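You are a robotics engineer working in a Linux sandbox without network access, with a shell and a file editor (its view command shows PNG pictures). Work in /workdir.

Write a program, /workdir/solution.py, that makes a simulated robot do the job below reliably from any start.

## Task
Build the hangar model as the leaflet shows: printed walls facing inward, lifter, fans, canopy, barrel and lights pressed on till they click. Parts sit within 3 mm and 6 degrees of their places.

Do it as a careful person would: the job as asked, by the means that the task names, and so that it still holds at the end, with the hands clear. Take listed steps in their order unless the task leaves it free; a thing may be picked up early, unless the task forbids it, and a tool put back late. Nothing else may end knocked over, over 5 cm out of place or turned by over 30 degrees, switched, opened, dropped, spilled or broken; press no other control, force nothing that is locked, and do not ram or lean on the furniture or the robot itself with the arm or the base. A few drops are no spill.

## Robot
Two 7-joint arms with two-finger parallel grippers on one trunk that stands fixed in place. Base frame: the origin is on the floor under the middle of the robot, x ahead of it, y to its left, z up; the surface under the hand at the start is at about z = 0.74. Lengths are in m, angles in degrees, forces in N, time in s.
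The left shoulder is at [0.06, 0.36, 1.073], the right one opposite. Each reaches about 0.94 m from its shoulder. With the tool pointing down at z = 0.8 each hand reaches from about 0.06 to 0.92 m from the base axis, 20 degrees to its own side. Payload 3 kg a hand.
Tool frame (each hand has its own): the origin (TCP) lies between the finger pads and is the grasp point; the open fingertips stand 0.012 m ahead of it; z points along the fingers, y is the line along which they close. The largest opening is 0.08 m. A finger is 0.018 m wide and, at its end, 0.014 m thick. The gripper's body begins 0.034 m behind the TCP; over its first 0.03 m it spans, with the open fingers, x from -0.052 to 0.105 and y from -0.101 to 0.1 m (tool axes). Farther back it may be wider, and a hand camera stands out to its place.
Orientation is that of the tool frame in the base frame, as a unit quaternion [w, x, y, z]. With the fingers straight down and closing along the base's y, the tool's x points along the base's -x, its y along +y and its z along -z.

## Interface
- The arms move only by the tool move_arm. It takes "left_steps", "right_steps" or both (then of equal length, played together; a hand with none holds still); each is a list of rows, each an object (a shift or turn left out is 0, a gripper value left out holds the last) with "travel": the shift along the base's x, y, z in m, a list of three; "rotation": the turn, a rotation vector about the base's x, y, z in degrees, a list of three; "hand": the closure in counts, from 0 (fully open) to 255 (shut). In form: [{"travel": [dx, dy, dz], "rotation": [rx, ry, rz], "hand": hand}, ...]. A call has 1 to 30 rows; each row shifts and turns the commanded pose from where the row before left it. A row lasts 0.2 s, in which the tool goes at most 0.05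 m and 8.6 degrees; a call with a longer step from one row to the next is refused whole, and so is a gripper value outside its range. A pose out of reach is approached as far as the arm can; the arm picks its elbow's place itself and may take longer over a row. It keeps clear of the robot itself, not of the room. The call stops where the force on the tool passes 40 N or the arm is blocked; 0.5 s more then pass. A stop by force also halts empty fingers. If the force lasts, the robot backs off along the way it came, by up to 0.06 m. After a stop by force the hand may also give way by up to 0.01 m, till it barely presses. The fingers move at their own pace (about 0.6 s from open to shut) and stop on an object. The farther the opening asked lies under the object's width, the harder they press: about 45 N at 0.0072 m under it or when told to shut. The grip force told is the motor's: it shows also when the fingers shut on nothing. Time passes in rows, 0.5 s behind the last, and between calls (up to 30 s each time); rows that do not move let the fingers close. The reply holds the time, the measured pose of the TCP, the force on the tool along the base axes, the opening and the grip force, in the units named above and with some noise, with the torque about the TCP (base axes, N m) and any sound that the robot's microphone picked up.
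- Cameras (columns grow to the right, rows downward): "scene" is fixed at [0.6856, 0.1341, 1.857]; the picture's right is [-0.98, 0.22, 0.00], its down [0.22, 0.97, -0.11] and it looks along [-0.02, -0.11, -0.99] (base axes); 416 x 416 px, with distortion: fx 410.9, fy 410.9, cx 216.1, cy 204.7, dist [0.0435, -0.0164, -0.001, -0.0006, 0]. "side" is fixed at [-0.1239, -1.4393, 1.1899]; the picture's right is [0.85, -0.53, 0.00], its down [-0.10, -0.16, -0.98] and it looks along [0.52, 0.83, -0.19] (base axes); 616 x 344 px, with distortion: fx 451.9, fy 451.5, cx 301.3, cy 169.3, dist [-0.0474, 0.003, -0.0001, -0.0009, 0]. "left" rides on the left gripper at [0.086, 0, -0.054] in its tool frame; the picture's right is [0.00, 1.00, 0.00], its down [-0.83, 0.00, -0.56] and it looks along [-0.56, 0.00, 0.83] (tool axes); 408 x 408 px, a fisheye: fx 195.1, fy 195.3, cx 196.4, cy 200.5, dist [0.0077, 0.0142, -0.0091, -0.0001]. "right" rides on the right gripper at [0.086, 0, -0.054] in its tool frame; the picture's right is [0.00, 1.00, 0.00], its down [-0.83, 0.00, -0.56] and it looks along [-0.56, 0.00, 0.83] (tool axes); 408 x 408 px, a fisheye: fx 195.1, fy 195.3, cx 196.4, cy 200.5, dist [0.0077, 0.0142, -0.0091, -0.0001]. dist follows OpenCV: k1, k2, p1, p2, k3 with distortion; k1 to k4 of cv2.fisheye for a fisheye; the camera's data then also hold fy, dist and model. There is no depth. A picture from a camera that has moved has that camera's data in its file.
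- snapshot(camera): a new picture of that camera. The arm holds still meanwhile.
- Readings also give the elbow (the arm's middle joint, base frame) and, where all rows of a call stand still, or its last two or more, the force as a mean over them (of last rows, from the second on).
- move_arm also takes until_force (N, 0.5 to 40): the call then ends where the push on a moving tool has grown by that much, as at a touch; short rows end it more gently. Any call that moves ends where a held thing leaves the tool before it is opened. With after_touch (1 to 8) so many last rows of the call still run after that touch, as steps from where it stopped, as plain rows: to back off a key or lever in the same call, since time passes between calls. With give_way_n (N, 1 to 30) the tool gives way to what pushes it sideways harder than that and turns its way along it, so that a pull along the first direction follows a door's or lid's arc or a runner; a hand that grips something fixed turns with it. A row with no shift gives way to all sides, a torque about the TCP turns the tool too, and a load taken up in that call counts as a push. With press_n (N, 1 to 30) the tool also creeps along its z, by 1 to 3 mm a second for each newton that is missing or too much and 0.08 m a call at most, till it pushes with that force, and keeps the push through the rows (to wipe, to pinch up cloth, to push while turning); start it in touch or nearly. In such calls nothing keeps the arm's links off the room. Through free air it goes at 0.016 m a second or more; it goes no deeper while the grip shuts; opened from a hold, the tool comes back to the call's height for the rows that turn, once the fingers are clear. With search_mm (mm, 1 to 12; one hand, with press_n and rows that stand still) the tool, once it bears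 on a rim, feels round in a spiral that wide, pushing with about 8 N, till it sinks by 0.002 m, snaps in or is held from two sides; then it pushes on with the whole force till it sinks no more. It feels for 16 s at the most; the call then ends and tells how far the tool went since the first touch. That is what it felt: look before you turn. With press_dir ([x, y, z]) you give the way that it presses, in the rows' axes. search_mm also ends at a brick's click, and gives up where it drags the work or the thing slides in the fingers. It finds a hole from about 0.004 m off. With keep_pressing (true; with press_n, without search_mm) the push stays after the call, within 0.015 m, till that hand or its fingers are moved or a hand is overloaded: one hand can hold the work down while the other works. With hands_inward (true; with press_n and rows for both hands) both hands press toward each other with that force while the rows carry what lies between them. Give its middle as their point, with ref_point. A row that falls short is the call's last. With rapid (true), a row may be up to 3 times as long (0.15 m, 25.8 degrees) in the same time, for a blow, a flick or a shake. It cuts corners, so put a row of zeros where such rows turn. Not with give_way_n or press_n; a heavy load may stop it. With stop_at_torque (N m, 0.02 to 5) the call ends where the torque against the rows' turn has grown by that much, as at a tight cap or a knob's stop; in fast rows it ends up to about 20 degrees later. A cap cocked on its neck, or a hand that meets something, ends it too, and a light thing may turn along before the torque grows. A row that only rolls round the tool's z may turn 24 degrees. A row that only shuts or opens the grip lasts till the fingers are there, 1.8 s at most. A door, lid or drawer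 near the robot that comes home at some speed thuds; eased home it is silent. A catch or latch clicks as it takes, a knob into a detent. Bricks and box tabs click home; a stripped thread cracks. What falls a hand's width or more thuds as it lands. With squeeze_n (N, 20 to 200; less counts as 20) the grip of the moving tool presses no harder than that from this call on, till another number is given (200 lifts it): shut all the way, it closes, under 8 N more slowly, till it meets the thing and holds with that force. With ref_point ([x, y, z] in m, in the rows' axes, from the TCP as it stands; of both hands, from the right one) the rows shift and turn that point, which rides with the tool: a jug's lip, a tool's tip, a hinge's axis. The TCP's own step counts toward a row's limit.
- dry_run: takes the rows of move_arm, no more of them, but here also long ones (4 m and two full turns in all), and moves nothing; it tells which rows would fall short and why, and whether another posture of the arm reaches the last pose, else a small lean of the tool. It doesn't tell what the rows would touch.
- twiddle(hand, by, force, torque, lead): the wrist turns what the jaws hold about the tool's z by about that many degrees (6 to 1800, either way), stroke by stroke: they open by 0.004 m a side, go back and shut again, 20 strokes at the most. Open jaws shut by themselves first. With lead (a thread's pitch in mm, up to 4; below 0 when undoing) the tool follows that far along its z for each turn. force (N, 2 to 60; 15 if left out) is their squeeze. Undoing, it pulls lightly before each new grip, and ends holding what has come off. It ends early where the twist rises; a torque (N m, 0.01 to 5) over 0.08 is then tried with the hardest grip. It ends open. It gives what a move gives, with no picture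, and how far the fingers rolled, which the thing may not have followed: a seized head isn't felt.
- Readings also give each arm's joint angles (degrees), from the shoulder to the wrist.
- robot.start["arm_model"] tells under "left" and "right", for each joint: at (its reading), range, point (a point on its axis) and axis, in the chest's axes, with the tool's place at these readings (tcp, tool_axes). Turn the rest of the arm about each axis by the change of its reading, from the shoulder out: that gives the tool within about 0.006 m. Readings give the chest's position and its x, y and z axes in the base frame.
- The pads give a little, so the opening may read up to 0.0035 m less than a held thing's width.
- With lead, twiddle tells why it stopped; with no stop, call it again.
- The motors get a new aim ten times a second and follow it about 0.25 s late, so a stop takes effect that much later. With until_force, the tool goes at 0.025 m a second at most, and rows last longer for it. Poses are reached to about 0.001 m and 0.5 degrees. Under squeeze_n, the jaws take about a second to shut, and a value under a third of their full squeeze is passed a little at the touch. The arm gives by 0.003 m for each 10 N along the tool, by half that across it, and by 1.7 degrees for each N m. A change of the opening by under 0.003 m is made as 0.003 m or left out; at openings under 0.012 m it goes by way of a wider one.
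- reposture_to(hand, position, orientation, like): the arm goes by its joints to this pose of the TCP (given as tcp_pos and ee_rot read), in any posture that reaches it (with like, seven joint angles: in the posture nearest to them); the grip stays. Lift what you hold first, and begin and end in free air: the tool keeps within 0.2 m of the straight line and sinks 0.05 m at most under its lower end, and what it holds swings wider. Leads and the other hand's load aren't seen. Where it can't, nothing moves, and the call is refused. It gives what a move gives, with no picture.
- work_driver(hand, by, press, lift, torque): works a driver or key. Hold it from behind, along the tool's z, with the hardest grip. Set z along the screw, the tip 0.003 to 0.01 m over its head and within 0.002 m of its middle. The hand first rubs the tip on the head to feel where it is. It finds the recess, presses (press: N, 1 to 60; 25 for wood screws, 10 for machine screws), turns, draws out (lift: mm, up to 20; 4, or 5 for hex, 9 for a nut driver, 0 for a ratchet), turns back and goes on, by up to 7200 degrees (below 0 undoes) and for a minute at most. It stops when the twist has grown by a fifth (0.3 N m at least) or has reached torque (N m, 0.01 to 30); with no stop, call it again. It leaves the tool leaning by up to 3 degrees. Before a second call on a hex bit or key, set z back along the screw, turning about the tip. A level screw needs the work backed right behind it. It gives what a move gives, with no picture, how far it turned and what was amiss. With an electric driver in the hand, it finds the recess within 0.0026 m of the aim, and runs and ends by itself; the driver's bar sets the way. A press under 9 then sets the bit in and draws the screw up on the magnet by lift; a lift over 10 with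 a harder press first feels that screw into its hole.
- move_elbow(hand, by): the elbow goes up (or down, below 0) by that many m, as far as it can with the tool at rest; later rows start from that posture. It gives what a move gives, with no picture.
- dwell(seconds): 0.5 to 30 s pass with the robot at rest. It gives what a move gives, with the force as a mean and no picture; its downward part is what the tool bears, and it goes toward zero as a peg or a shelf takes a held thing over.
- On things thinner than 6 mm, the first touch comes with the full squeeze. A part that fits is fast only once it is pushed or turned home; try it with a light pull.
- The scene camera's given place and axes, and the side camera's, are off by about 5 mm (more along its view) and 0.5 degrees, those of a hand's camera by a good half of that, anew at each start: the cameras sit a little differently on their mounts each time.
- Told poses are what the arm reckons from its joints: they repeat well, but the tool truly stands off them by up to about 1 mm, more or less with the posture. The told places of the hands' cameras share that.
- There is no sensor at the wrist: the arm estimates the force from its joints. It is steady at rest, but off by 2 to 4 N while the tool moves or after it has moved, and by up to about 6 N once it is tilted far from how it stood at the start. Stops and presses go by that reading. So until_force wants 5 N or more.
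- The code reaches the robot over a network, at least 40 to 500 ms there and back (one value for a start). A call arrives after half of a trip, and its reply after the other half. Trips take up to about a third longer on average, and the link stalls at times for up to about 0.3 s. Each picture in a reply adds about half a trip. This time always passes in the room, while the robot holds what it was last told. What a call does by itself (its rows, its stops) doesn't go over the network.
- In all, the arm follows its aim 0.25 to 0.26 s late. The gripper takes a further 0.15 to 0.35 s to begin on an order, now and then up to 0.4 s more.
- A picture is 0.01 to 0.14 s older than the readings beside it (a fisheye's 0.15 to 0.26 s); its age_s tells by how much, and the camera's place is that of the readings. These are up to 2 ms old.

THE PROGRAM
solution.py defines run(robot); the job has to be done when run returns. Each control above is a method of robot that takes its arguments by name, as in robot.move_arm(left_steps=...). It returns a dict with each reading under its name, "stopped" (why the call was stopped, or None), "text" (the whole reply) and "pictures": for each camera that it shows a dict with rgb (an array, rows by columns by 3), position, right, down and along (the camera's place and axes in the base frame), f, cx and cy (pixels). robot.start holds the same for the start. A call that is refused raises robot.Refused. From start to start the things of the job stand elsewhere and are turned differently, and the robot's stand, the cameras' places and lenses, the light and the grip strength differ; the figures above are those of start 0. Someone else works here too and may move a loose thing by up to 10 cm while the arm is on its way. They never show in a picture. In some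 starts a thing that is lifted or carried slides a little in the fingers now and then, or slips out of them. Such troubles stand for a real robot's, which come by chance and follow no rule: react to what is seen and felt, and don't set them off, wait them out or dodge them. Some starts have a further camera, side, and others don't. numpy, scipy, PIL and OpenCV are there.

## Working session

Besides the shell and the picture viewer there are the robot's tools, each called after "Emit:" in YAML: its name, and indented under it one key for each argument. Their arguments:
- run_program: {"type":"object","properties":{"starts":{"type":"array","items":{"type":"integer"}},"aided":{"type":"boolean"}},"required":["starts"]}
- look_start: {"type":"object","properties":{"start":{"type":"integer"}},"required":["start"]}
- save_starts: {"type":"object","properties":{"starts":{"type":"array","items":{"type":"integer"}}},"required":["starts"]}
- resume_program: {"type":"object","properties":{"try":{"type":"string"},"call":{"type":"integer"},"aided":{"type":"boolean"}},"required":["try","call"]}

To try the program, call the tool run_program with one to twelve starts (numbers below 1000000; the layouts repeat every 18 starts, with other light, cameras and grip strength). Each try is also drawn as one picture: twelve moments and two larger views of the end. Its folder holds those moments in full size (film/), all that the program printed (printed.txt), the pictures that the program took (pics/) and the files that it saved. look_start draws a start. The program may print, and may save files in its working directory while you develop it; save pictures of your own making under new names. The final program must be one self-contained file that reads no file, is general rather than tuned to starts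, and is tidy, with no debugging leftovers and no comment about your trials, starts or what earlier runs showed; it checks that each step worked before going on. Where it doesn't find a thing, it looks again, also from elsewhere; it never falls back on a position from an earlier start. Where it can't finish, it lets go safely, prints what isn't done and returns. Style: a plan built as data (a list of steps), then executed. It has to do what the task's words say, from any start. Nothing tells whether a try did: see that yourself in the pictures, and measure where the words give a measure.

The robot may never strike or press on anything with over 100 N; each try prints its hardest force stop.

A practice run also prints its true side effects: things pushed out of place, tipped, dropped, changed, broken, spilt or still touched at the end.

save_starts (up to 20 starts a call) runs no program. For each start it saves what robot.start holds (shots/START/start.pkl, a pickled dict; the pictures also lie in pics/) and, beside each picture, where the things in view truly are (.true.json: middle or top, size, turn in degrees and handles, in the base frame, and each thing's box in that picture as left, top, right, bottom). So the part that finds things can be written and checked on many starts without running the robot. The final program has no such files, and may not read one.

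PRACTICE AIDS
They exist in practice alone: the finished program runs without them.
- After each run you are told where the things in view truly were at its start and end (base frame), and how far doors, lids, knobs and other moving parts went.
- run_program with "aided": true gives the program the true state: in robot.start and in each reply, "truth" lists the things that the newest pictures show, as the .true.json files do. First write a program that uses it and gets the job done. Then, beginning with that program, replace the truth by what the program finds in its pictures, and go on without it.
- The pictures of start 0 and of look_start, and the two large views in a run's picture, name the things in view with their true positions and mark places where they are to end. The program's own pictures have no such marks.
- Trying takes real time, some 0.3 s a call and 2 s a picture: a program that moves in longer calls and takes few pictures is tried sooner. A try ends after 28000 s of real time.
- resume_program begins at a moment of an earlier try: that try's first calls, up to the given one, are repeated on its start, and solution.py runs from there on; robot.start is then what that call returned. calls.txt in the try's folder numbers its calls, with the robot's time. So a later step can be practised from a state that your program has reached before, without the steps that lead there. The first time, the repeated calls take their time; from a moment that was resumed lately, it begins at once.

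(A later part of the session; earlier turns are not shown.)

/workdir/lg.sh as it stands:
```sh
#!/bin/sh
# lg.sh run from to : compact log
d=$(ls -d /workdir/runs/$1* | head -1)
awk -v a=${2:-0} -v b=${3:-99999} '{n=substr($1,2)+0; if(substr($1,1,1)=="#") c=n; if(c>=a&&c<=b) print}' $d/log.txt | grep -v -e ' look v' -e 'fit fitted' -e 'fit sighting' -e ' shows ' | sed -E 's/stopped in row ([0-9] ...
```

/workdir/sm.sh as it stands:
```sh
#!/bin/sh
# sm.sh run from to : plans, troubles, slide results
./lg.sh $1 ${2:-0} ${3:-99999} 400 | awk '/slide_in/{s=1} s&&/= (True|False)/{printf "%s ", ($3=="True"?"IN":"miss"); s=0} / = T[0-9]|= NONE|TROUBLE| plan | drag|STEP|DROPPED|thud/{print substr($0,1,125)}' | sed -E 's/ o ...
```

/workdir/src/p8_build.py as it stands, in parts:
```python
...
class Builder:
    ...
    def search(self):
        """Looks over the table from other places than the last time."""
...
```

View /workdir/v/a.png

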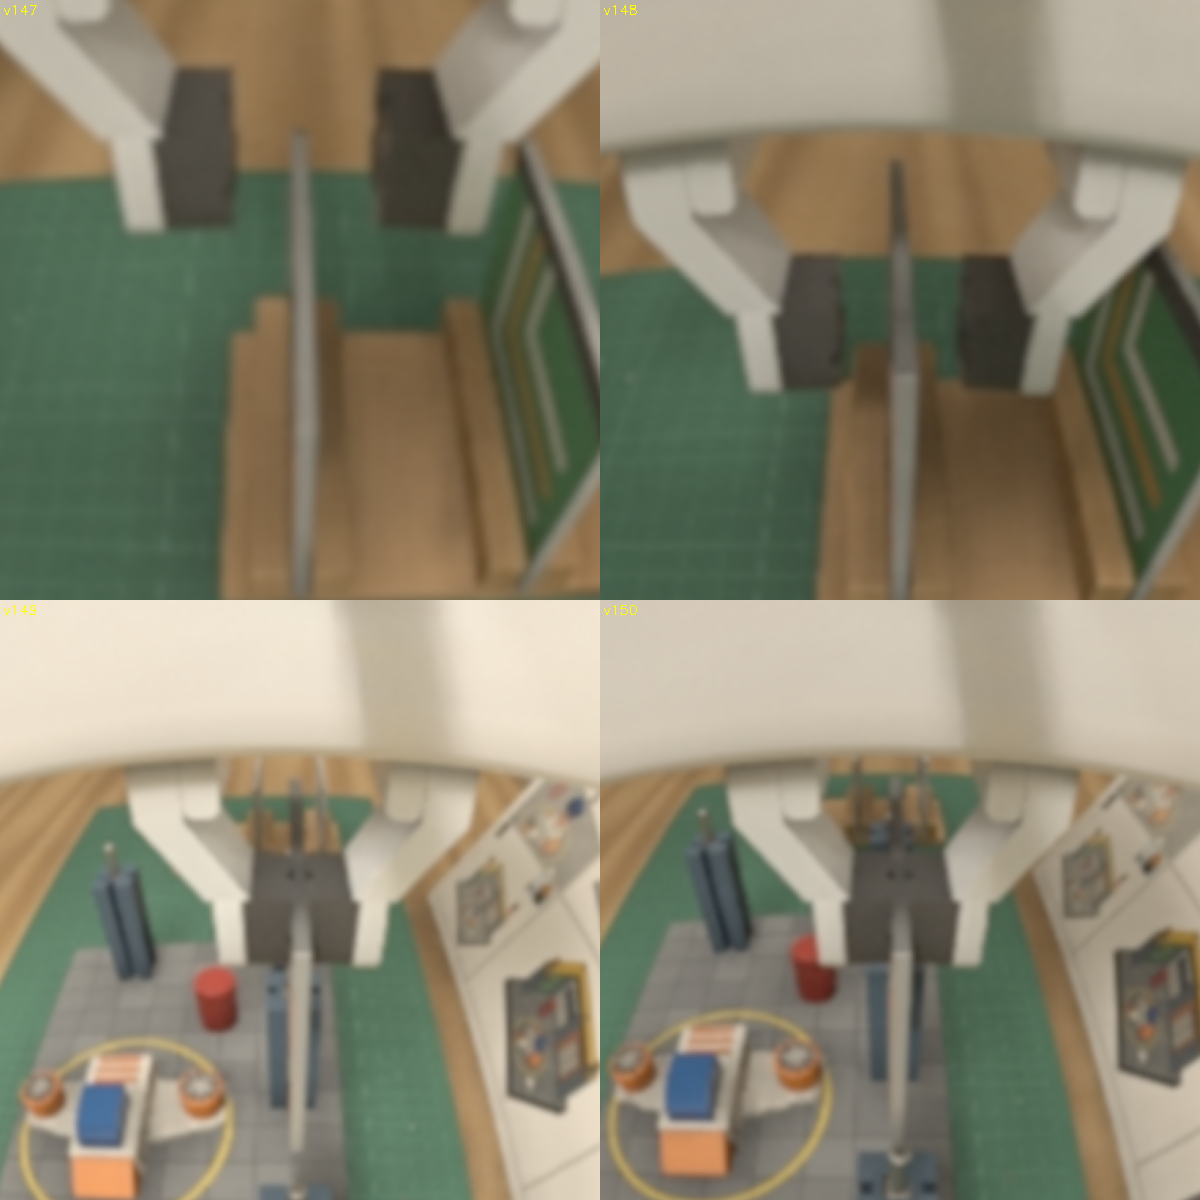

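```bash
cd /workdir && for r in runs/020_* runs/022_* runs/025_* runs/031_*; do echo "== $(basename $r)"; grep -v "fit \|  \. " $r/log.txt | awk '/STEP 1[012] /{p=1} /STEP 13 /{p=0} p' | grep -A3 "resting_pose\| pick \|slide_in" | python3 -c "
import sys,re
out=[];L=sys.stdin.read().split('\n')
for i,l in enumerate(L):
    m=re.search(r' pick (\w+) wall\(\S+ (\S+) .*?\) (\w+)\(\S+ (\S+)',l)
    if m: out.append('\n  %s %s study %s tool %s'%(m[1],m[3],m[2],m[4]))
    m=re.search(r'= \(\S+ (\S+) (\S+) y',l)
    if m: out.append('%s/%s'%(m[1],m[2]))
    if 'slide_in' in l:
        for k in L[i+1:i+4]:
            if '= True' in k: out.append('IN');break
            if '= False' in k: out.append('miss');break
print(' '.join(out))
"; done 2>&1 | grep -v '^$' | cut -c1-130
```

```text
== 020_start32
  window left study 184.2 tool 184.2 IN 
  pipe left study 184.4 tool 184.4 IN 
  door right study 184.6 tool 164.6 IN
== 020_start33
== 020_start38
grep: runs/020_start38/log.txt: No such file or directory
== 020_start39
  window left study 234.6 tool 234.6 IN 
  pipe left study 234.7 tool 234.7 IN 
  door left study 234.8 tool 235.4 miss miss miss IN
== 020_start40
  window left study 235.3 tool 235.3 IN 
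  pipe left study 235.2 tool 235.2 IN 
  door left study 235.1 tool 255.1 IN
== 020_start44
  window left study 284.7 tool 284.7 IN 
  pipe left study 284.6 tool 284.6 IN 
  door left study 284.5 tool 284.5 IN
== 020_start46
  window left study 184.9 tool 184.9 IN 
  pipe left study 184.9 tool 184.9 IN 
  door right study 184.8 tool 164.8 
  door right study 184.8 tool 164.8 IN
== 020_start49
  window left study 283.3 tool 283.3 IN 
  pipe left study 283.4 tool 283.4 IN 
  door left study 283.5 tool 287.7 IN
== 022_start51
  window left study 234.9 tool 234.9 IN 
  pipe left study 234.9 tool 234.9 IN 
  door left study 234.8 tool 254.8 IN
== 022_start54
  window left study 335.6 tool 335.6 IN 
  pipe left study 335.4 tool 335.4 IN 
  door left study 335.3 tool 335.3 IN
== 022_start55
  window left study 185.6 tool 185.6 IN 
  pipe left study 185.6 tool 185.6 IN 
  door right study 185.7 tool 165.7 miss 
  door right study 185.5 tool 165.5 
  door left study 185.5 tool 187.5 miss miss IN
== 022_start56
  window left study 234.7 tool 234.8 IN 
  pipe left study 234.5 tool 234.5 IN 
  door left study 234.2 tool 254.2 IN
== 022_start59
== 022_start60
  window left study 335.5 tool 335.5 IN 
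  pipe left study 335.3 tool 335.3 IN 
  door left study 335.1 tool 335.1 IN
== 022_start64
  window left study 184.6 tool 184.6 IN 
  pipe left study 184.7 tool 184.7
== 025_start61
  window left study 284.9 tool 284.9 285.0/756.3 285.1/756.5 IN 
  pipe left study 284.9 tool 284.9 284.7/756.3 284.7/756.4 IN 
  door left study 284.9 tool 284.9 284.6/756.3 284.6/756.4 IN
== 025_start63
  window left study 335.6 tool 335.6 335.8/756.0 335.7/755.9 IN 
  pipe left study 335.6 tool 335.6 335.2/756.0 335.6/756.0 IN 
  door left study 335.6 tool 335.6 335.6/756.0 335.7/756.0 IN
== 025_start65
  window left study 235.3 tool 235.3 234.5/755.8 234.8/755.9 IN 
  pipe left study 235.3 tool 235.3 234.7/755.8 234.8/756.0 IN 
  door left study 235.4 tool 255.4 234.8/755.9 235.4/755.9 IN
== 025_start66
  window left study 184.4 tool 184.4 184.0/756.1 184.0/756.1 IN 
  pipe left study 184.4 tool 184.4 183.9/756.1 183.9/756.2 IN 
  door right study 184.4 tool 164.4 183.4/756.1 184.8/756.0 IN
== 025_start70
  window left study 285.0 tool 285.0 284.5/756.1 284.3/756.2 IN 
  pipe left study 285.0 tool 285.0 284.6/756.2 284.6/756.2 miss IN 
  door left study 285.0 tool 285.0 284.5/756.2 284.3/756.0 IN
== 025_start71
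  window left study 285.1 tool 285.1 284.6/756.0 285.0/756.2 IN 
  pipe left study 285.2 tool 285.2 284.4/756.0 284.4/756.1 IN 
  door left study 285.2 tool 285.2 284.3/756.1 285.3/756.2 IN
== 025_start77
  window left study 284.8 tool 284.8 284.5/755.8 284.4/755.8 IN 
  pipe left study 284.8 tool 284.8 284.5/755.9 284.4/755.8 IN 
  door left study 284.7 tool 286.8 284.2/755.9 284.4/756.1 IN
== 031_start72
  door left study 335.2 tool 335.2 334.2/755.3 334.3/755.5 IN 
  pipe left study 335.4 tool 335.4 334.0/755.5 334.5/755.3 IN 
  window left study 335.4 tool 335.4 334.7/755.3 334.8/755.4 IN
== 031_start73
  door right study 185.4 tool 165.4 182.5/756.3 182.0/756.2 miss miss miss miss miss miss miss miss IN 
  door left study 201.9 tool 201.8 201.7/756.9 201.4/756.8 
  door left study 50.6 tool 48.5 50.3/741.5 50.3/741.6 
  door right study 26.9 tool 68.3 26.8/780.9 26.8/780.4 
  door left study 53.5 tool 76.1 53.7/741.4 53.5/740.9 
  door left study 75.7 tool 34.4 75.3/781.1 75.5/780.5 
  door right study -116.0 tool -114.0 -115.8/741.4 -115.5/741.3 
  door left study 74.2 tool 72.0 73.5/741.5 73.5/741.5 
  door left study 96.2 tool 54.9 96.3/781.0 96.0/780.5 
  door right study -97.0 tool -74.8 -97.1/741.4 -97.0/740.7 
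  door left study -15.9 tool 25.7 -16.2/781.0 -15.5/780.3 
  door left study 7.3 tool -26.7 7.6/741.3 7.5/741.1 
  door left study 1.9 tool -23.6 1.6/741.4 1.6/741.1 
  door left study 22.5 tool -3.0 22.2/741.4 22.2/740.9
== 031_start75
  door left study 235.2 tool 235.8 234.5/755.6 234.2/755.3 IN 
  pipe left study 235.4 tool 235.4 234.9/756.0 235.4/756.1 IN 
  window left study 235.2 tool 235.2 234.5/756.2 234.4/756.0 IN
== 031_start79
  door left study 285.3 tool 285.3 284.9/756.1 285.1/756.3 IN 
  pipe left study 285.5 tool 285.4 284.2/756.1 284.4/756.0 IN 
  window left study 285.4 tool 285.4 284.8/756.3 285.1/756.4 IN
== 031_start83
  door left study 236.5 tool 237.2 235.5/755.8 235.5/755.8 
  door left study 235.0 tool 234.8 235.4/756.1 235.3/755.9 
  door right study 103.8 tool 103.7 103.7/740.0 103.8/740.6 IN 
  pipe left study 236.6 tool 236.6 236.0/756.1 236.0/756.0 IN 
  window left study 236.5 tool 236.5 236.2/755.9 235.7/755.7 IN
== 031_start85
  door left study 285.1 tool 285.1 284.9/756.1 285.0/756.4 
  door right study 127.6 tool 127.6 127.5/740.3 127.7/739.8 IN 
  pipe left study 285.4 tool 285.4 284.7/756.1 284.8/756.1 IN 
  window left study 285.3 tool 285.3 284.8/756.1 286.3/756.2 miss miss miss IN
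== 031_start88
  door left study 286.1 tool 286.1 285.4/755.6 285.3/755.6 IN 
  pipe left study 286.1 tool 286.1 285.1/755.7 285.3/755.6 IN 
  window left study 286.4 tool 286.4 285.3/755.5 285.2/755.5 IN
```

```bash
cd /workdir && cat src/p3_vision.py
```

```text
# ---------------------------------------------------------------- pictures

# Mean and spread of log red/green, log blue/green and log brightness, with the plate's grey as the unit.
PAINTS = {
    "green": ((-0.40, -0.17, -0.30), (0.06, 0.04, 0.45)),
    "wood": ((0.22, -0.33, 0.10), (0.045, 0.06, 0.40)),
    "grey": ((0.00, 0.01, 0.05), (0.035, 0.04, 0.25)),
    "pale": ((0.05, -0.06, 0.10), (0.07, 0.08, 0.40)),
    "white": ((0.03, -0.04, 0.58), (0.06, 0.06, 0.25)),
    "dark": ((-0.02, -0.10, -0.90), (0.11, 0.09, 0.35)),
    "iron": ((0.00, -0.07, -0.50), (0.08, 0.09, 0.45)),
    "slate": ((-0.15, 0.09, -0.75), (0.08, 0.08, 0.40)),
    "blue": ((-0.45, 0.40, -0.30), (0.15, 0.11, 0.40)),
    "red": ((0.75, -0.16, -0.30), (0.20, 0.08, 0.45)),
    "orange": ((0.48, -0.60, -0.30), (0.10, 0.18, 0.40)),
    "amber": ((0.36, -0.90, 0.10), (0.08, 0.27, 0.30)),
    "yellow": ((0.20, -1.10, 0.10), (0.06, 0.20, 0.40)),
    "leaf": ((-0.35, -0.37, -0.70), (0.15, 0.07, 0.35)),
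}
GROUNDS, SHADOWY = ("green", "wood", "grey"), ("dark", "iron")


def told_camera_pose(picture):
    u, _, v = np.linalg.svd(np.array([picture["right"], picture["down"], picture["along"]], float).T)
    return pose(picture["position"], u @ v)


class View:
    """A picture with its camera. Covers are (shape, pose) of what may stand in front of things."""

    def __init__(self, picture, tool, mount, opening=0.08, grey=100.0):
        self.tool, self.pose, self.grey = tool, tool @ mount, grey
        self.evidences = {}
        self.focal = np.array([picture["f"], picture.get("fy", picture["f"])], float)
        self.middle = np.array([picture["cx"], picture["cy"]], float)
        self.lens = np.r_[np.asarray(picture.get("dist", []), float), np.zeros(5)]
        self.fisheye = picture.get("model") == "fisheye"
        self.rgb = cv2.GaussianBlur(np.asarray(picture["rgb"], np.float32), (0, 0), 0.7)
        self.covers = gripper_covers(tool, opening)

    def pixels(self, points):
        """Pixels of points given in the camera's axes."""
        x, y, z = np.moveaxis(points, -1, 0)
        k = self.lens
        if self.fisheye:
            r = np.hypot(x, y) + 1e-12
            angle = np.minimum(np.arctan2(r, z), 1.5)
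            a = angle ** 2
            scale = angle * (1 + a * (k[0] + a * (k[1] + a * (k[2] + a * k[3])))) / r
            u, v = x * scale, y * scale
        else:
            x, y = np.clip(x / np.maximum(z, 1e-6), -1.2, 1.2), np.clip(y / np.maximum(z, 1e-6), -1.2, 1.2)
            a = x * x + y * y
            scale = 1 + a * (k[0] + a * (k[1] + a * k[4]))
            u = x * scale + 2 * k[2] * x * y + k[3] * (a + 2 * x * x)
            v = y * scale + 2 * k[3] * x * y + k[2] * (a + 2 * y * y)
        return np.stack([u, v], -1) * self.focal + self.middle

    def project(self, points):
        return self.pixels(apply(inverse(self.pose), points))

    def framed(self, pixels, border=4):
        size = np.array(self.rgb.shape[1::-1])
        inside = ((pixels > border) & (pixels < size - 1 - border)).all(-1)
        if self.fisheye:
            inside &= np.linalg.norm((pixels - self.middle) / self.focal, axis=-1) < FISHEYE_RIM
        return inside

    def hidden(self, points, shape, T, margin=0.0):
        eye, local = apply(inverse(T), self.pose[:3, 3]), apply(inverse(T), points)
        near = np.linalg.norm(np.cross(unit(local - eye), shape.centre - eye), axis=1) < shape.radius + margin
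        if near.any():
            near[near] = shape.hides(eye, local[near], margin)
        return near

    def uncovered(self, points):
        return ~np.any([self.hidden(points, *cover, COVER_MARGIN) for cover in self.covers], 0)

    def behind(self, covers):
        view = copy.copy(self)
        view.covers = self.covers + covers
        return view

    def colours(self, points):
        pixels = self.project(points)
        return sample(self.rgb, pixels[None])[0][self.framed(pixels) & self.uncovered(points)]

    def mask(self, covers):
        """1 where neither the view's own covers nor these are in the picture."""
        mask = np.uint8(self.framed(np.indices(self.rgb.shape[1::-1]).T)).copy()
        for shape, T in self.covers + covers:
            to_camera = inverse(self.pose) @ T
            for outline in (apply(to_camera, outline) for solid in shape.solids for outline in solid.outlines):
                if outline[:, 2].max() > 0:
                    cv2.fillPoly(mask, [np.int32(np.round(self.pixels(outline)))], 0)
        return np.float32(cv2.erode(mask, np.ones((5, 5))))

    def evidence(self, paint):
        """A picture of how much each pixel speaks for (1) or against (-1) the paint."""
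        if paint not in self.evidences:
            tone = cv2.transform(np.log(self.rgb / np.float32(self.grey) + 0.1),
                                 np.float32([[1, -1, 0], [0, -1, 1], [1 / 3] * 3]))
            alike = "grey" if paint == "iron" else paint
            own, ground = likeness(tone, paint), sum(likeness(tone, other) for other in GROUNDS if other != alike)
            most = 0.3 if paint in SHADOWY else 1
            self.evidences[paint] = np.minimum((own - ground) / (own + ground + 0.03), most)
        return self.evidences[paint]


def likeness(tone, paint):
    mean, spread = np.float32(PAINTS[paint])
    return (1 + (((tone - mean) / spread) ** 2).sum(-1) / 5) ** -4


FISHEYE_RIM = 1.08
COVER_MARGIN = 1.0 * MM


def sample(image, pixels, how=cv2.INTER_LINEAR):
    pixels = np.float32(pixels)
    return cv2.remap(image, pixels[..., 0], pixels[..., 1], how, borderMode=cv2.BORDER_REPLICATE)


@dataclass
class Matches:
    """Edge points of a shape, each with the edge found for it in a picture."""
    pixels: np.ndarray
    normals: np.ndarray
    slopes: np.ndarray
    offsets: np.ndarray
    weights: np.ndarray
    lengths: np.ndarray
    index: np.ndarray


def match_edges(view, shape, T, reach):
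    """Searches across each visible edge of the shape, up to reach pixels to both sides."""
    to_camera = inverse(view.pose) @ T
    eye = inverse(to_camera)[:3, 3]
    sight = unit(eye - shape.edge)
    a, b = (sight * shape.face_a).sum(1), (sight * shape.face_b).sum(1)
    index = np.flatnonzero((a * b < 0) | (shape.sharp & (np.minimum(a, b) > 0.15)))
    index = index[view.framed(view.pixels(apply(to_camera, shape.edge[index])))]
    index = index[~shape.hides(eye, shape.edge[index], -0.05 * MM)]
    index = index[view.uncovered(apply(T, shape.edge[index]))]
    if len(index) < 4:
        return None
    points = shape.edge[index]
    pixels = view.pixels(apply(to_camera, points))
    rates = (view.pixels(apply(to_camera, points[:, None] + 1e-5 * np.eye(3))) - pixels[:, None]) / 1e-5
    run = np.einsum("nk,nkj->nj", shape.step[index], rates)
    tangents = unit(run)
    normals = np.c_[tangents[:, 1], -tangents[:, 0]]
    slope = np.einsum("nkj,nj->nk", rates, normals)

    count = int(np.ceil(2 * reach)) + 1
    steps = np.arange(-count - 4, count + 5) / 2
    line = pixels[:, None] + steps[:, None] * normals[:, None]
    colours = sum(sample(view.rgb, line + k * tangents[:, None], cv2.INTER_CUBIC) for k in (-1, 0, 1)) / 3
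    level = np.abs(colours).mean(1, keepdims=True) + 1
    colours = colours ** 2 / (2 * level)  # In linear light a blurred edge is steepest at its true place.
    rise = colours[:, 6:-2] - colours[:, 2:-6]
    ridge = 2 * colours[:, 4:-4] - colours[:, 8:] - colours[:, :-8]
    tint = shape.tint[index]
    strength = np.einsum("nsc,nc->ns", np.where(shape.stroke[index, None, None], ridge, rise), tint)
    hue = rise - unit(colours[:, 4:-4]) * (rise * unit(colours[:, 4:-4])).sum(2, keepdims=True)
    plain = np.sqrt((rise ** 2).sum(2) + HUE_WEIGHT * (hue ** 2).sum(2))
    strength = np.where(tint.any(1)[:, None], strength, plain)

    before, here, after = strength[:, :-2], strength[:, 1:-1], strength[:, 2:]
    places = steps[5:-5] + 0.25 * (after - before) / np.maximum(2 * here - before - after, 1e-6)
    faint = 4 + 0.045 * np.linalg.norm(level, axis=2)
    merit = np.where((here >= before) & (here > after) & (here > 3), here ** 2 / (here ** 2 + faint ** 2), 0)
    best = (merit * np.exp(-0.5 * (steps[5:-5] / reach) ** 2)).argmax(1)
    rows = np.arange(len(index))
    found = merit[rows, best]
    return Matches(pixels, normals, np.c_[slope, np.cross(points, slope)], np.where(found > 0, places[rows, best], 0),
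                   found, np.minimum(np.linalg.norm(run, axis=1), 4.0), index)


HUE_WEIGHT = 4.0


def fit_edges(views, shape, T, prior=None, reaches=(4, 3, 2, 1.5, 1.5)):
    """Refines a pose on the edges in the views. Gives it with the share of the edges that agree.

    A prior maps a pose to residuals, in standard deviations."""
    share = 0.0
    for reach in reaches:
        found = [m for m in (match_edges(view, shape, T, reach) for view in views) if m]
        if not found:
            return T, 0.0
        slopes, offsets, weights, lengths = (np.concatenate([getattr(m, name) for m in found])
                                             for name in ("slopes", "offsets", "weights", "lengths"))
        stiffness, pull = np.diag([1 / 0.01 ** 2] * 3 + [1 / 0.2 ** 2] * 3), np.zeros(6)
        if prior:
            now = prior(T)
            rates = np.array([prior(nudged(T, 1e-5 * e)) - now for e in np.eye(6)]).T / 1e-5
            stiffness, pull = stiffness + rates.T @ rates, -rates.T @ now
        twist = np.zeros(6)
        for width in (reach, reach / 2, reach / 3, reach / 3):
            w = weights * lengths / (1 + ((offsets - slopes @ twist) / width) ** 2) ** 2
            twist = np.linalg.solve(stiffness + slopes.T @ (slopes * w[:, None]), pull + slopes.T @ (w * offsets))
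        T = nudged(T, twist)
        share = (lengths * weights * np.exp(-0.5 * ((offsets - slopes @ twist) / 0.7) ** 2)).sum() / lengths.sum()
    return T, share


def print_score(views, shape, T):
    """The length of the shape's print that the views bear out, less a share of what they ought to show."""
    found = filter(None, (match_edges(view, shape, T, 1.5) for view in views))
    return sum((m.lengths * (m.weights * np.exp(-0.5 * m.offsets ** 2) - 0.3))[shape.tint[m.index].any(1)].sum()
               for m in found)


def crosswise_support(view, shape, T):
    """The length of the edges that agree, and of all. Those across the picture count most: a slide moves them."""
    m = match_edges(view, shape, T, 1.5)
    if not m:
        return 0.0, 0.0
    lengths = m.lengths * (0.25 + m.normals[:, 1] ** 2)
    return (lengths * m.weights * np.exp(-m.offsets ** 2)).sum(), lengths.sum()
```

```bash
cd /workdir && cat src/p6_plan.py
```

```text
# ---------------------------------------------------------------- room for the hand

TABLE_HALF_WIDTH, TABLE_BEHIND, TABLE_IN_FRONT = 0.62, 0.37, 0.42


class Relief:
    """The height of everything on the table. Beyond the table's sides and back, nothing may go."""
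    CELL = 1.5 * MM

    def __init__(self, middle, things):
        self.origin, self.front = middle[:2] - (0.55, TABLE_HALF_WIDTH), middle[0] - TABLE_IN_FRONT + 0.04
        self.grid = ground_grid((self.origin[0], middle[0] + TABLE_BEHIND),
                                (self.origin[1], middle[1] + TABLE_HALF_WIDTH), 0, self.CELL)
        heights = np.full(self.grid.shape[:2], TABLE_Z, np.float32)
        heights[-1] = heights[:, 0] = heights[:, -1] = 2
        for thing in things:
            for solid in thing.kind.shape.solids:
                i, j = self.cells(apply(thing.pose, solid.corners))
                patch = np.s_[max(i.min() - 1, 0):i.max() + 2, max(j.min() - 1, 0):j.max() + 2]
                normals = solid.normals @ thing.pose[:3, :3].T
                rise = np.where(np.abs(normals[:, 2]) < 1e-6, 1e-6, normals[:, 2])
                offsets = solid.offsets + self.CELL / 2 * np.linalg.norm(normals[:, :2], axis=1)
                cuts = (offsets - (self.grid[patch] - thing.pose[:3, 3]) @ normals.T) / rise
                top, bottom = cuts[..., rise > 0].min(-1), cuts[..., rise < 0].max(-1)
                heights[patch] = np.maximum(heights[patch], np.where(top > bottom, top, 0))
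        self.maps = {0: heights}

    def cells(self, points):
        index = np.int32((points[..., :2] - self.origin) / self.CELL + 0.5)
        return tuple(np.clip(index[..., k], 0, self.grid.shape[k] - 1) for k in (0, 1))

    def clearance(self, points, margin):
        """How high the lowest of the points stands over all that is within the margin (mm) of it sideways."""
        if margin not in self.maps:
            size = 2 * round(margin * MM / self.CELL) + 1
            self.maps[margin] = cv2.dilate(self.maps[0], cv2.getStructuringElement(cv2.MORPH_ELLIPSE, (size, size)))
        return (points[..., 2] - self.maps[margin][self.cells(points)]).min(-1)

    def crowding(self, tool, hold):
        """A cost for how little room the hand has here, and how far the fingers may open."""
        body = apply(tool, BODY_POINTS)
        if self.clearance(body, 3) < 3 * MM or self.clearance(body, 21) < -0.2:
            return np.inf, None
        cost = 1.5 * (self.clearance(body, 7) < 5 * MM) + 0.4 * (self.clearance(body, 15) < 10 * MM)
        cost += 0.6 * (self.clearance(apply(tool, SIGHT_LINE), 1.5) < 0)
        options = [(np.inf, None)]
        for opening in hold.openings:
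            fingers, extra = apply(tool, finger_points(hold.width, opening)), 0.5 * (opening < hold.width + 10 * MM)
            free = self.clearance(fingers, 1.5)
            if free > 0.8 * MM:
                extra += 0.3 * (free < 2 * MM) + (self.clearance(fingers, 4.5) < 0.8 * MM)
                options.append((cost + extra, opening))
        return min(options, key=lambda option: option[0])


# ---------------------------------------------------------------- choosing grasps

@dataclass(eq=False)
class Hold:
    """A way to hold a kind of part: the part's pose in the tool's axes. In a low one the fingertips skim the ground."""
    grasp: np.ndarray
    width: float
    openings: list
    cost: float
    low: bool = False


def pinches(shape):
    """A lying wall is taken between its top and bottom edges, with the very ends of the fingers."""
    for face, yaw, x, pitch in itertools.product((90, -90), (0, 180), (0, 20, -20), (15, 0, -15, -40, -45, -49)):
        tool = pose(shape.centre) @ turn(X, face) @ turn(Z, yaw) @ fingertips_at((X * x + Z / 2) * MM, 0, pitch)
        yield Hold(inverse(tool), 2 * shape.centre[2], [FULL_OPENING], abs(x) / 60, True)


@cache
def holds_for(kind):
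    holds = list(pinches(kind.shape)) if kind in WALLS else []
    for grip, sign, angle, back in itertools.product(kind.grips, (1, -1), range(0, 360, 10), (0, 2.5, 5, 7, 9)):
        y, z = sign * grip.axis, -X if grip.axis[2] else -Z
        tool = pose(np.array(grip.point) * MM, np.c_[np.cross(y, z), y, z]) @ turn(Y, angle)
        tool = tool @ pose(-Z * (PAD_CENTRE + back * MM))
        if (len(kind.ups) == 1 or grip.axis[2]) and abs(wrapped(angle)) > 30:
            continue
        openings = [opening for opening in np.minimum((grip.width + np.array([16, 8])) * MM, FULL_OPENING)
                    if kind.shape.distance(apply(tool, finger_points(opening))).min() > 2.5 * MM]
        points = apply(tool, np.vstack([BODY_POINTS, finger_points((grip.width + 4) * MM)]))
        points = points[np.linalg.norm(points - kind.shape.centre, axis=1) < kind.shape.radius + 5 * MM]
        if openings and (kind.shape.distance(points) > 1 * MM).all():
            holds.append(Hold(inverse(tool), grip.width * MM, openings, grip.cost + 0.006 * back ** 2))
    return holds


@dataclass
class Stance:
    """An arm at a part: the part's pose as the hold counts it, and how far the fingers open there."""
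    cost: float
    arm: Arm = None
    hold: Hold = None
    part: np.ndarray = None
    opening: float = None

    @property
    def tool(self):
        return self.part @ inverse(self.hold.grasp)


NO_STANCE = Stance(np.inf)


@dataclass
class Transfer:
    """One carry of a part. The cost counts the carries that have to follow it, too."""
    cost: float
    pick: Stance = None
    place: Stance = None
    final: bool = False


NO_TRANSFER = Transfer(np.inf)


def cheapest(options, otherwise):
    return min(options, key=lambda option: option.cost, default=otherwise)


class Planner:
    """Finds how to bring a part to its goal, setting it down on the way to take it anew where needed.

    The goal is a place in the model, or else several stopping places, where the tool may lean more.
    Doubts are extra costs for stances that have failed, each as (arm, tool pose, cost)."""

    def __init__(self, arms, relief, floor, kind, goal, doubts):
        self.arms, self.relief, self.floor, self.kind, self.doubts = arms, relief, floor, kind, doubts
        self.goals, self.most_lean = goal @ kind.symmetries[:kind.fold], 31 if goal.ndim == 2 else MOST_LEAN
        self.holds = holds_for(kind)
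        self.tools = np.array([inverse(hold.grasp) for hold in self.holds])
        self.finals, self.known = {}, {}

    def doubt(self, arm, tool):
        return sum(cost for other, T, cost in self.doubts if arm is other and np.less(gap(tool, T), (0.02, 15)).all())

    def stance(self, arm, hold, parts):
        """The best of these equal poses of the part to hold it at."""
        tools, best = parts @ inverse(hold.grasp), NO_STANCE
        strains = arm.strain(tools) + 3 * np.abs(tools[:, 2, 1])
        for k in np.argsort(strains):
            if strains[k] >= best.cost or abs(tools[k, 2, 1]) > 0.6:
                break
            if self.relief.clearance(arm.joint_points(tools[k]), 15) < 5 * MM:
                continue
            crowding, opening = self.relief.crowding(tools[k], hold)
            cost = strains[k] + crowding + self.doubt(arm, tools[k])
            if cost < best.cost and arm.at_ease(tools[k]):
                best = Stance(cost, arm, hold, parts[k], opening)
        return best

    def candidates(self, T):
        """The equal poses of a part at rest, and the holds that come at it from above, the most upright first."""
        if self.kind.fold == ROUND and abs(T[2, 2]) < 0.99:
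            T = T @ turn(Z, heading(T[2]))
        parts = T @ self.kind.symmetries
        rising = np.einsum("pi,hij->phj", parts[:, 2, :3], self.tools[:, :3, :3])
        downward = np.where(np.abs(rising[..., 1]) < (0.1 if self.kind.fold == ROUND else 0.6), -rising[..., 2], 0)
        downward = downward.max(0)
        return parts, [self.holds[k] for k in np.argsort(-downward, kind="stable") if downward[k] > 0.55]

    def direct(self, T):
        parts, holds = self.candidates(T)
        best = NO_TRANSFER
        for hold, arm in itertools.product(holds, self.arms):
            lean = np.degrees(np.arccos(np.clip(-self.goals[:, 2, :3] @ hold.grasp[2, :3], -1, 1).max()))
            if lean > self.most_lean or hold.cost + lean / 15 + 1 > best.cost:
                continue
            if (arm, hold) not in self.finals:
                self.finals[arm, hold] = self.stance(arm, hold, self.goals)
            place = self.finals[arm, hold]
            cost = hold.cost + lean / 15 + place.cost
            if cost + 0.4 < best.cost:
                pick = self.stance(arm, hold, parts)
                best = cheapest([best, Transfer(cost + pick.cost, pick, place, True)], None)
        return best

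    def ways_down(self, hold):
        """For each side that the part can be set down on from this hold: a cost, its pose at release and at rest."""
        shape, ways = self.kind.shape, {}
        hand = apply(inverse(hold.grasp), np.vstack([HAND.corners, WRIST.corners]))
        fingers = apply(inverse(hold.grasp), finger_points(hold.width))
        closing, outward = hold.grasp[1, :3], -hold.grasp[2, :3]
        for name, up in enumerate((Z, X, -X, Y, -Y)[:1 if len(self.kind.ups) == 1 else 5]):
            if abs(up @ closing) > 0.1 or up @ outward < 0.3:
                continue
            rest = swung(pose(-shape.centre), swing_onto(up, Z), np.zeros(3))
            for tilt in [0] if self.kind in WALLS else (0, 10) if self.kind is PILLAR else (0, 10, 20):
                T = swung(rest, np.radians(tilt) * unit(swing_onto(rest[:3, :3] @ outward, Z)), np.zeros(3))
                lows = [apply(T, points)[:, 2].min() for points in (shape.corners, fingers, hand)]
                drop = max(0.5 * MM, lows[0] - lows[1] + 1.2 * MM, lows[0] - lows[2] + 5.2 * MM)
                lean = np.degrees(np.arccos(min(1, T[2, :3] @ outward)))
                cost = tilt / 15 + drop / (4 * MM) + lean / 40
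                if drop < 4 * MM and lean < 52 and cost < ways.get(name, [np.inf])[0]:
                    ways[name] = cost, shifted(T, Z * (drop - lows[0])), rest
        return ways

    def spots(self, near):
        """Free places to set the part down on, with room round them."""
        places, spots = self.relief.grid[150:-130:14, 100:-100:14].reshape(-1, 3).copy(), []
        places[:, 2] = self.floor.height(places)
        disc = np.vstack([circle(r, 0) for r in np.arange(2, min(self.kind.shape.radius / MM + 12, 80), 8)]) * MM
        places = places[self.vacant(places[:, None] + disc)]
        costs = np.linalg.norm(places - near, axis=1) + np.linalg.norm(places - self.goals[0, :3, 3], axis=1)
        for radius in (50, 80, 110):
            costs += np.minimum(-self.relief.clearance(places[:, None] + circle(radius, 0) * MM, 15), 0.03) * 5
        for k in np.argsort(costs):
            if len(spots) < 8 and all(np.linalg.norm(places[k] - spot) > 0.1 for spot in spots):
                spots.append(places[k])
        return spots

    def vacant(self, points):
        """Whether a patch of bare table or bare mat lies under the points."""
        floor = self.floor.height(points)
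        flat = np.concatenate([points[..., :2], floor[..., None]], -1)
        return ((np.ptp(floor, axis=-1) == 0) & (floor.max(-1) < PLATE_Z - 5 * MM)
                & (self.relief.clearance(flat, 7) > -MM) & (points[..., 0].min(-1) > self.relief.front))

    def by_stages(self, T, stages, spots, onward):
        """The best first carry of a way that sets the part down so many times, then goes on as onward says."""
        if not stages:
            return onward(T)
        (parts, holds), options, best = self.candidates(T), {}, NO_TRANSFER
        for hold, arm in itertools.product(holds, self.arms):
            if hold not in self.known:
                self.known[hold] = self.ways_down(hold)
            for name, (cost, release, rest) in self.known[hold].items():
                if hold.cost + cost + 0.4 < options.get((arm, name), [np.inf])[0]:
                    pick = self.stance(arm, hold, parts)
                    if hold.cost + cost + pick.cost < options.get((arm, name), [np.inf])[0]:
                        options[arm, name] = hold.cost + cost + pick.cost, name, pick, release, rest
        for cost, name, pick, release, rest in options.values():
            for (k, spot), yaw in itertools.product(enumerate(spots), range(0, 360, 45)):
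                frame = pose(spot) @ turn(Z, yaw)
                if cost + 0.1 * k + 1.4 > best.cost or not self.vacant(apply(frame @ rest, self.kind.shape.skin)):
                    continue
                place = self.stance(pick.arm, pick.hold, (frame @ release)[None])
                if cost + place.cost + 0.1 * k + 1 < best.cost:
                    key = stages, name, k, yaw % (360 // self.kind.fold) if name == 0 else yaw
                        lying = self.floor.lowered(self.kind.shape.corners, frame @ rest)
                        self.known[key] = self.by_stages(lying, stages - 1, spots, onward).cost
                    best = cheapest([best, Transfer(cost + place.cost + 0.1 * k + self.known[key], pick, place)], None)
        return best

    def next_transfer(self, T):
        best = self.direct(T)
        if best.cost > EASY_COST:
            spots = self.spots(T[:3, 3])
            best = cheapest([best, self.by_stages(T, 1, spots, self.direct)], None)
            if best.cost == np.inf:
                best = self.by_stages(T, 2, spots[:4], self.direct)
        return best

    def aside(self, T):
        """A carry that only takes the part out of the way."""
        spots = [spot for spot in self.spots(T[:3, 3]) if np.linalg.norm(spot - T[:3, 3]) > 0.15]
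        return self.by_stages(T, 1, spots, lambda _: Transfer(1))

    def push(self, point):
        """A stance with the shut fingertips on the point."""
        hold = Hold(inverse(fingertips_at(np.zeros(3))), 0, [0], 0)
        turns = np.array([pose(point) @ turn(Z, yaw) for yaw in range(0, 360, 10)])
        return cheapest([self.stance(arm, hold, turns) for arm in self.arms], None)

    def hemmed_in(self, T, spots):
        """A cost for how hard the part is to grip there, how much stands round it and how far the open is."""
        (parts, holds), centre, grip = self.candidates(T), apply(T, self.kind.shape.centre), 10
        for hold, arm in itertools.product(holds, self.arms):
            if grip > 2:
                grip = min(grip, hold.cost + self.stance(arm, hold, parts).cost)
        around = np.vstack([circle(radius, 12) for radius in (30, 50, 70, 90)]) * MM + centre
        far = min([np.linalg.norm(centre - spot) for spot in spots], default=0)
        return grip + 10 * np.mean(self.relief.clearance(around[:, None], 7) < 0) + 15 * far

    def drag(self, T):
        """For a part with no room to be gripped: a stroke toward the open, with the fingertips on it or behind it."""
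        skin, best = apply(T, self.kind.shape.skin), NO_TRANSFER
        middle, top = skin.mean(0), skin[skin[:, 2] > skin[:, 2].max() - MM]
        long = np.linalg.svd(top - top.mean(0), full_matrices=False)[2][0]
        on_top = [(abs(k), top.mean(0) + long * np.ptp(top @ long) * k) for k in (0, -0.35, 0.35)]
        core, spots = skin - unit(skin - middle) * (3 * MM, 3 * MM, 0), self.spots(middle)[:2]
        for angle, length in itertools.product(range(0, 360, 15), (0.06, 0.11)):
            ahead, across = turn(Z, angle)[:3, :2].T
            way, strip = ahead * length, skin[np.abs((skin - middle) @ across) < 0.015]
            snagged = np.mean(self.relief.clearance(core[:, None] + np.linspace(0.1 * way, 1.1 * way, 11), 0) < -2 * MM)
            if snagged > 0.1:
                continue
            cost = 50 * snagged + 10 * length + self.hemmed_in(shifted(T, way), spots)
            behind = middle + ahead * (((strip - middle) @ ahead).min() - 0.02)
            behind[2] += 3 * MM - self.relief.clearance(np.linspace(behind, behind + way, 12), 15)
            points = on_top * (self.kind not in WALLS) + [(3, behind)] * int(behind[2] < strip[:, 2].max() + MM)
            for extra, point in points:
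                start = self.stroke(point, way, point is behind) if cost + extra + 0.5 < best.cost else NO_STANCE
                if cost + extra + start.cost < best.cost:
                    best = Transfer(cost + extra + start.cost, start, replace(start, part=shifted(start.part, way)))
        return best

    def stroke(self, point, way, low):
        """A stance with the shut fingertips at the point, from which the hand has room to go that way."""
        best, hand = NO_STANCE, np.vstack([BODY_POINTS, finger_points(0)])
        tried = sum(gap(fingertips_at(point), T)[0] < 0.015 for _, T, _ in self.doubts)
        for pitch, yaw, arm in itertools.product((0, 15, -15, -30), range(0, 360, 15), self.arms):
            tools = np.array([fingertips_at(point + way * share, yaw, pitch) for share in np.linspace(0, 1, 12)])
            cost = arm.strain(tools).max() + self.doubt(arm, tools[0]) + 4 * tried
            if (cost < best.cost and self.relief.clearance(apply(tools, hand), 3).min() > 2.5 * MM
                    and arm.at_ease(tools[0]) and arm.at_ease(tools[-1])):
                best = Stance(cost, arm, Hold(np.eye(4), 0, [0], 0, low), tools[0], 0)
        return best


EASY_COST = 4.5
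```

```bash
cd /workdir && cat t60.py; ls runs/031_start73/*.pkl runs/031_start85/*.pkl runs/031_start83/*.pkl | xargs -n1 basename | tr '\n' ' '; ./sm.sh 031_start85 540 640 | head -20;  ./sm.sh 031_start83 440 720 | head -50
```

```text
exec(open('t59.py').read().split("if __name__=='__main__':\n    C")[0])
def St(x): return "%s%s"%(x.arm.hand[0],P(x.tool@turn(Y,180)))
def Tr(x): return "T%.1f %s > %s %s"%(x.cost,St(x.pick),St(x.place),x.final) if x.pick else "NONE"
for i in eval(sys.argv[1]):
    b,w,vs,t=case(i); b.follow(w,vs); r=cases()[i][0]
    B=load(sorted(glob.glob(rundir(r)+'/state*'))[0]); B.bench=b; B.doubts=[]
    for s in PLAN[:5]:
        p=b.loose(s.kind)[0]; p.pose=b.base.pose@s.place; p.built=True
    for a in B.arms: a.load=None; a.chain.fence=b.middle[1]+TABLE_HALF_WIDTH-LINK_RADIUS
    print(i,r,w.kind.name,np.round(w.centre-b.middle,3),P(w.pose)); goal=b.base.pose@[s for s in PLAN if s.kind is w.kind][0].place
    for _ in range(7):
        t0=time.time(); pl=B.planner(w,goal); t=pl.next_transfer(w.pose); what='carry'
        if not t.pick: t=pl.drag(w.pose); what='drag '
        print('  ',what,Tr(t),'%.0fs'%(time.time()-t0),flush=True)
        if not t.pick or t.final: break
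        w.pose=b.floor.lowered(w.kind.shape.corners,t.place.part if what=='carry' else shifted(w.pose,(t.place.part-t.pick.part)[:3,3]))
end.pkl state0_108.pkl state10_493.pkl state1_142.pkl state2_202.pkl state3_236.pkl state4_293.pkl state5_347.pkl state6_349.pkl state7_375.pkl state8_407.pkl state9_438.pkl trouble1040.pkl trouble307.pkl trouble583.pkl views.pkl end.pkl state0_113.pkl state10_623.pkl state11_705.pkl state12_738.pkl state13_767.pkl state14_787.pkl state15_816.pkl state16_850.pkl state1_176.pkl state2_214.pkl state3_245.pkl state4_277.pkl state5_325.pkl state6_327.pkl state7_355.pkl state8_386.pkl state9_417.pkl trouble459.pkl trouble491.pkl trouble522.pkl trouble556.pkl trouble644.pkl views.pkl end.pkl state0_92.pkl state10_465.pkl state11_523.pkl state12_553.pkl state13_609.pkl state14_627.pkl state15_682.pkl state16_717.pkl state1_150.pkl state2_186.pkl state3_222.pkl state4_255.pkl state5_303.pkl state6_321.pkl state7_350.pkl state8_379.pkl state9_410.pkl views.pkl IN #553 STEP 12 window wall(-47.5, 60, 0) clock 1222
#562 plan window wall(849.6 285.3 756.1 y-90.0 t0.0) (786.1 58.8 765.3 y-90.5 t0.1) next_transfer
#564 = T4.0 left(849.7 285.3 818.1 y90.0 t0.0) c2.1 > left(786.0 58.8 827.3 y89.5 t0.1) c1.8 True 0.3s
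miss miss miss IN #609 STEP 13 base(0, 0, 0) clock 1334
#627 STEP 14 rail(0, 12.5, 70) clock 1379
#636 plan rail(835.5 -264.7 750.0 y-90.0 t0.0) (737.7 11.7 835.9 y-90.5 t0.1) next_transfer
#638 = T9.7 right(843.3 -169.7 767.3 y-180.0 t10.0) c3.7 > right(490.0 -8.2 757.8 y180.0 t10.0) c0.9 False 2.3s
#447 plan pillar(826.7 259.6 751.1 y-4.2 t90.0) (722.8 -134.4 766.1 y-90.1 t0.1) next_transfer
#449 = T10.2 left(839.0 257.8 754.6 y-8.4 t10.0) c2.1 > left(460.4 25.8 754.8 y135.0 t10.0) c1.1 False 40.2s
#459 TROUBLE the left arm: STOP8 the held thing left the tool; the commanded pose is now the measured one
#479 plan pillar(807.3 235.1 761.9 y-2.3 t80.8) (723.6 -134.4 765.6 y-89.9 t0.2) next_transfer
#481 = T10.0 left(833.9 235.7 765.1 y1.1 t20.8) c3.5 > left(444.4 26.5 787.2 y90.0 t50.0) c2.4 False 2.1s
#491 . l 30 [-382.58 -180.77 92.11] -> [484.6 209.6 882.8] F [-0.5, -1.8, 1.0].0 thud STOP25 the held thing left the tool
#491 TROUBLE the left arm: STOP25 the held thing left the tool; the commanded pose is now the measured one
#511 plan pillar(540.6 197.6 769.7 y179.0 t76.6) (723.6 -134.4 765.4 y-90.0 t0.2) next_transfer
#513 = T6.6 left(531.9 202.7 772.0 y152.0 t27.7) c1.7 > left(384.7 87.1 801.4 y45.0 t50.0) c2.1 False 2.8s
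#522 . l 30 [-147.36 -113.63 50.1 ] -> [399.4 98.9 897.3] F [-0.7, 0.6, -0.2].0 thud STOP24 the held thing left the tool;
#522 TROUBLE the left arm: STOP24 the held thing left the tool; the commanded pose is now the measured one
#542 plan pillar(272.0 154.1 751.1 y-86.2 t90.0) (723.3 -134.2 765.4 y-90.0 t0.2) next_transfer
#546 = T6.6 right(279.0 151.3 757.6 y-22.2 t40.0) c1.7 > right(386.0 79.2 803.0 y-45.0 t50.0) c2.0 False 5.7s
#556 TROUBLE the right arm: it fell short
#575 plan pillar(338.5 127.4 750.8 y-109.7 t90.0) (723.3 -134.0 765.2 y-90.0 t0.2) next_transfer
#579 = T6.6 right(331.5 130.3 757.4 y157.7 t40.0) c1.7 > right(386.0 100.2 803.0 y-45.0 t50.0) c2.0 False 5.3s
#602 plan pillar(382.6 105.0 740.2 y45.5 t0.0) (723.3 -134.0 765.2 y-90.0 t0.2) next_transfer
#606 = T1.4 right(382.6 105.0 805.7 y-134.5 t0.0) c0.5 > right(723.1 -134.2 830.7 y-180.0 t0.2) c0.7 True 0.2s
IN #623 STEP 10 door wall(47.5, 60, 0) clock 1465
#633 plan door wall(646.3 236.5 755.8 y-89.8 t0.0) (723.1 -86.4 766.3 y-90.0 t0.2) next_transfer
#635 = T4.2 left(646.3 237.2 815.3 y90.2 t10.0) c1.0 > left(723.0 -86.0 825.7 y90.0 t9.8) c2.5 True 0.4s
#644 TROUBLE the left arm: STOP3 the held thing left the tool; the commanded pose is now the measured one
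#657 plan door wall(645.7 235.0 756.1 y-90.2 t2.4) (723.5 -86.8 765.9 y-90.0 t0.1) next_transfer
#659 = T3.3 left(648.2 234.8 815.5 y-90.2 t2.4) c1.0 > left(444.4 104.8 800.0 y180.0 t0.0) c0.7 False 1.5s
#682 plan door wall(444.2 103.8 740.0 y-180.0 t0.1) (723.5 -86.8 765.9 y-90.0 t0.1) next_transfer
#686 = T1.5 right(444.3 103.7 801.9 y-180.0 t0.1) c0.7 > right(723.4 -86.9 827.9 y-90.0 t0.1) c0.8 True 0.1s
IN #705 STEP 11 pipe wall(-95, 12.5, 0) clock 1657
#714 plan pipe wall(698.1 236.6 756.1 y-90.0 t0.0) (675.1 56.0 766.8 y-0.0 t0.1) next_transfer
#716 = T1.5 left(698.1 236.6 818.1 y90.0 t0.0) c0.8 > left(675.2 55.8 828.8 y180.0 t0.1) c0.7 True 0.1s
```

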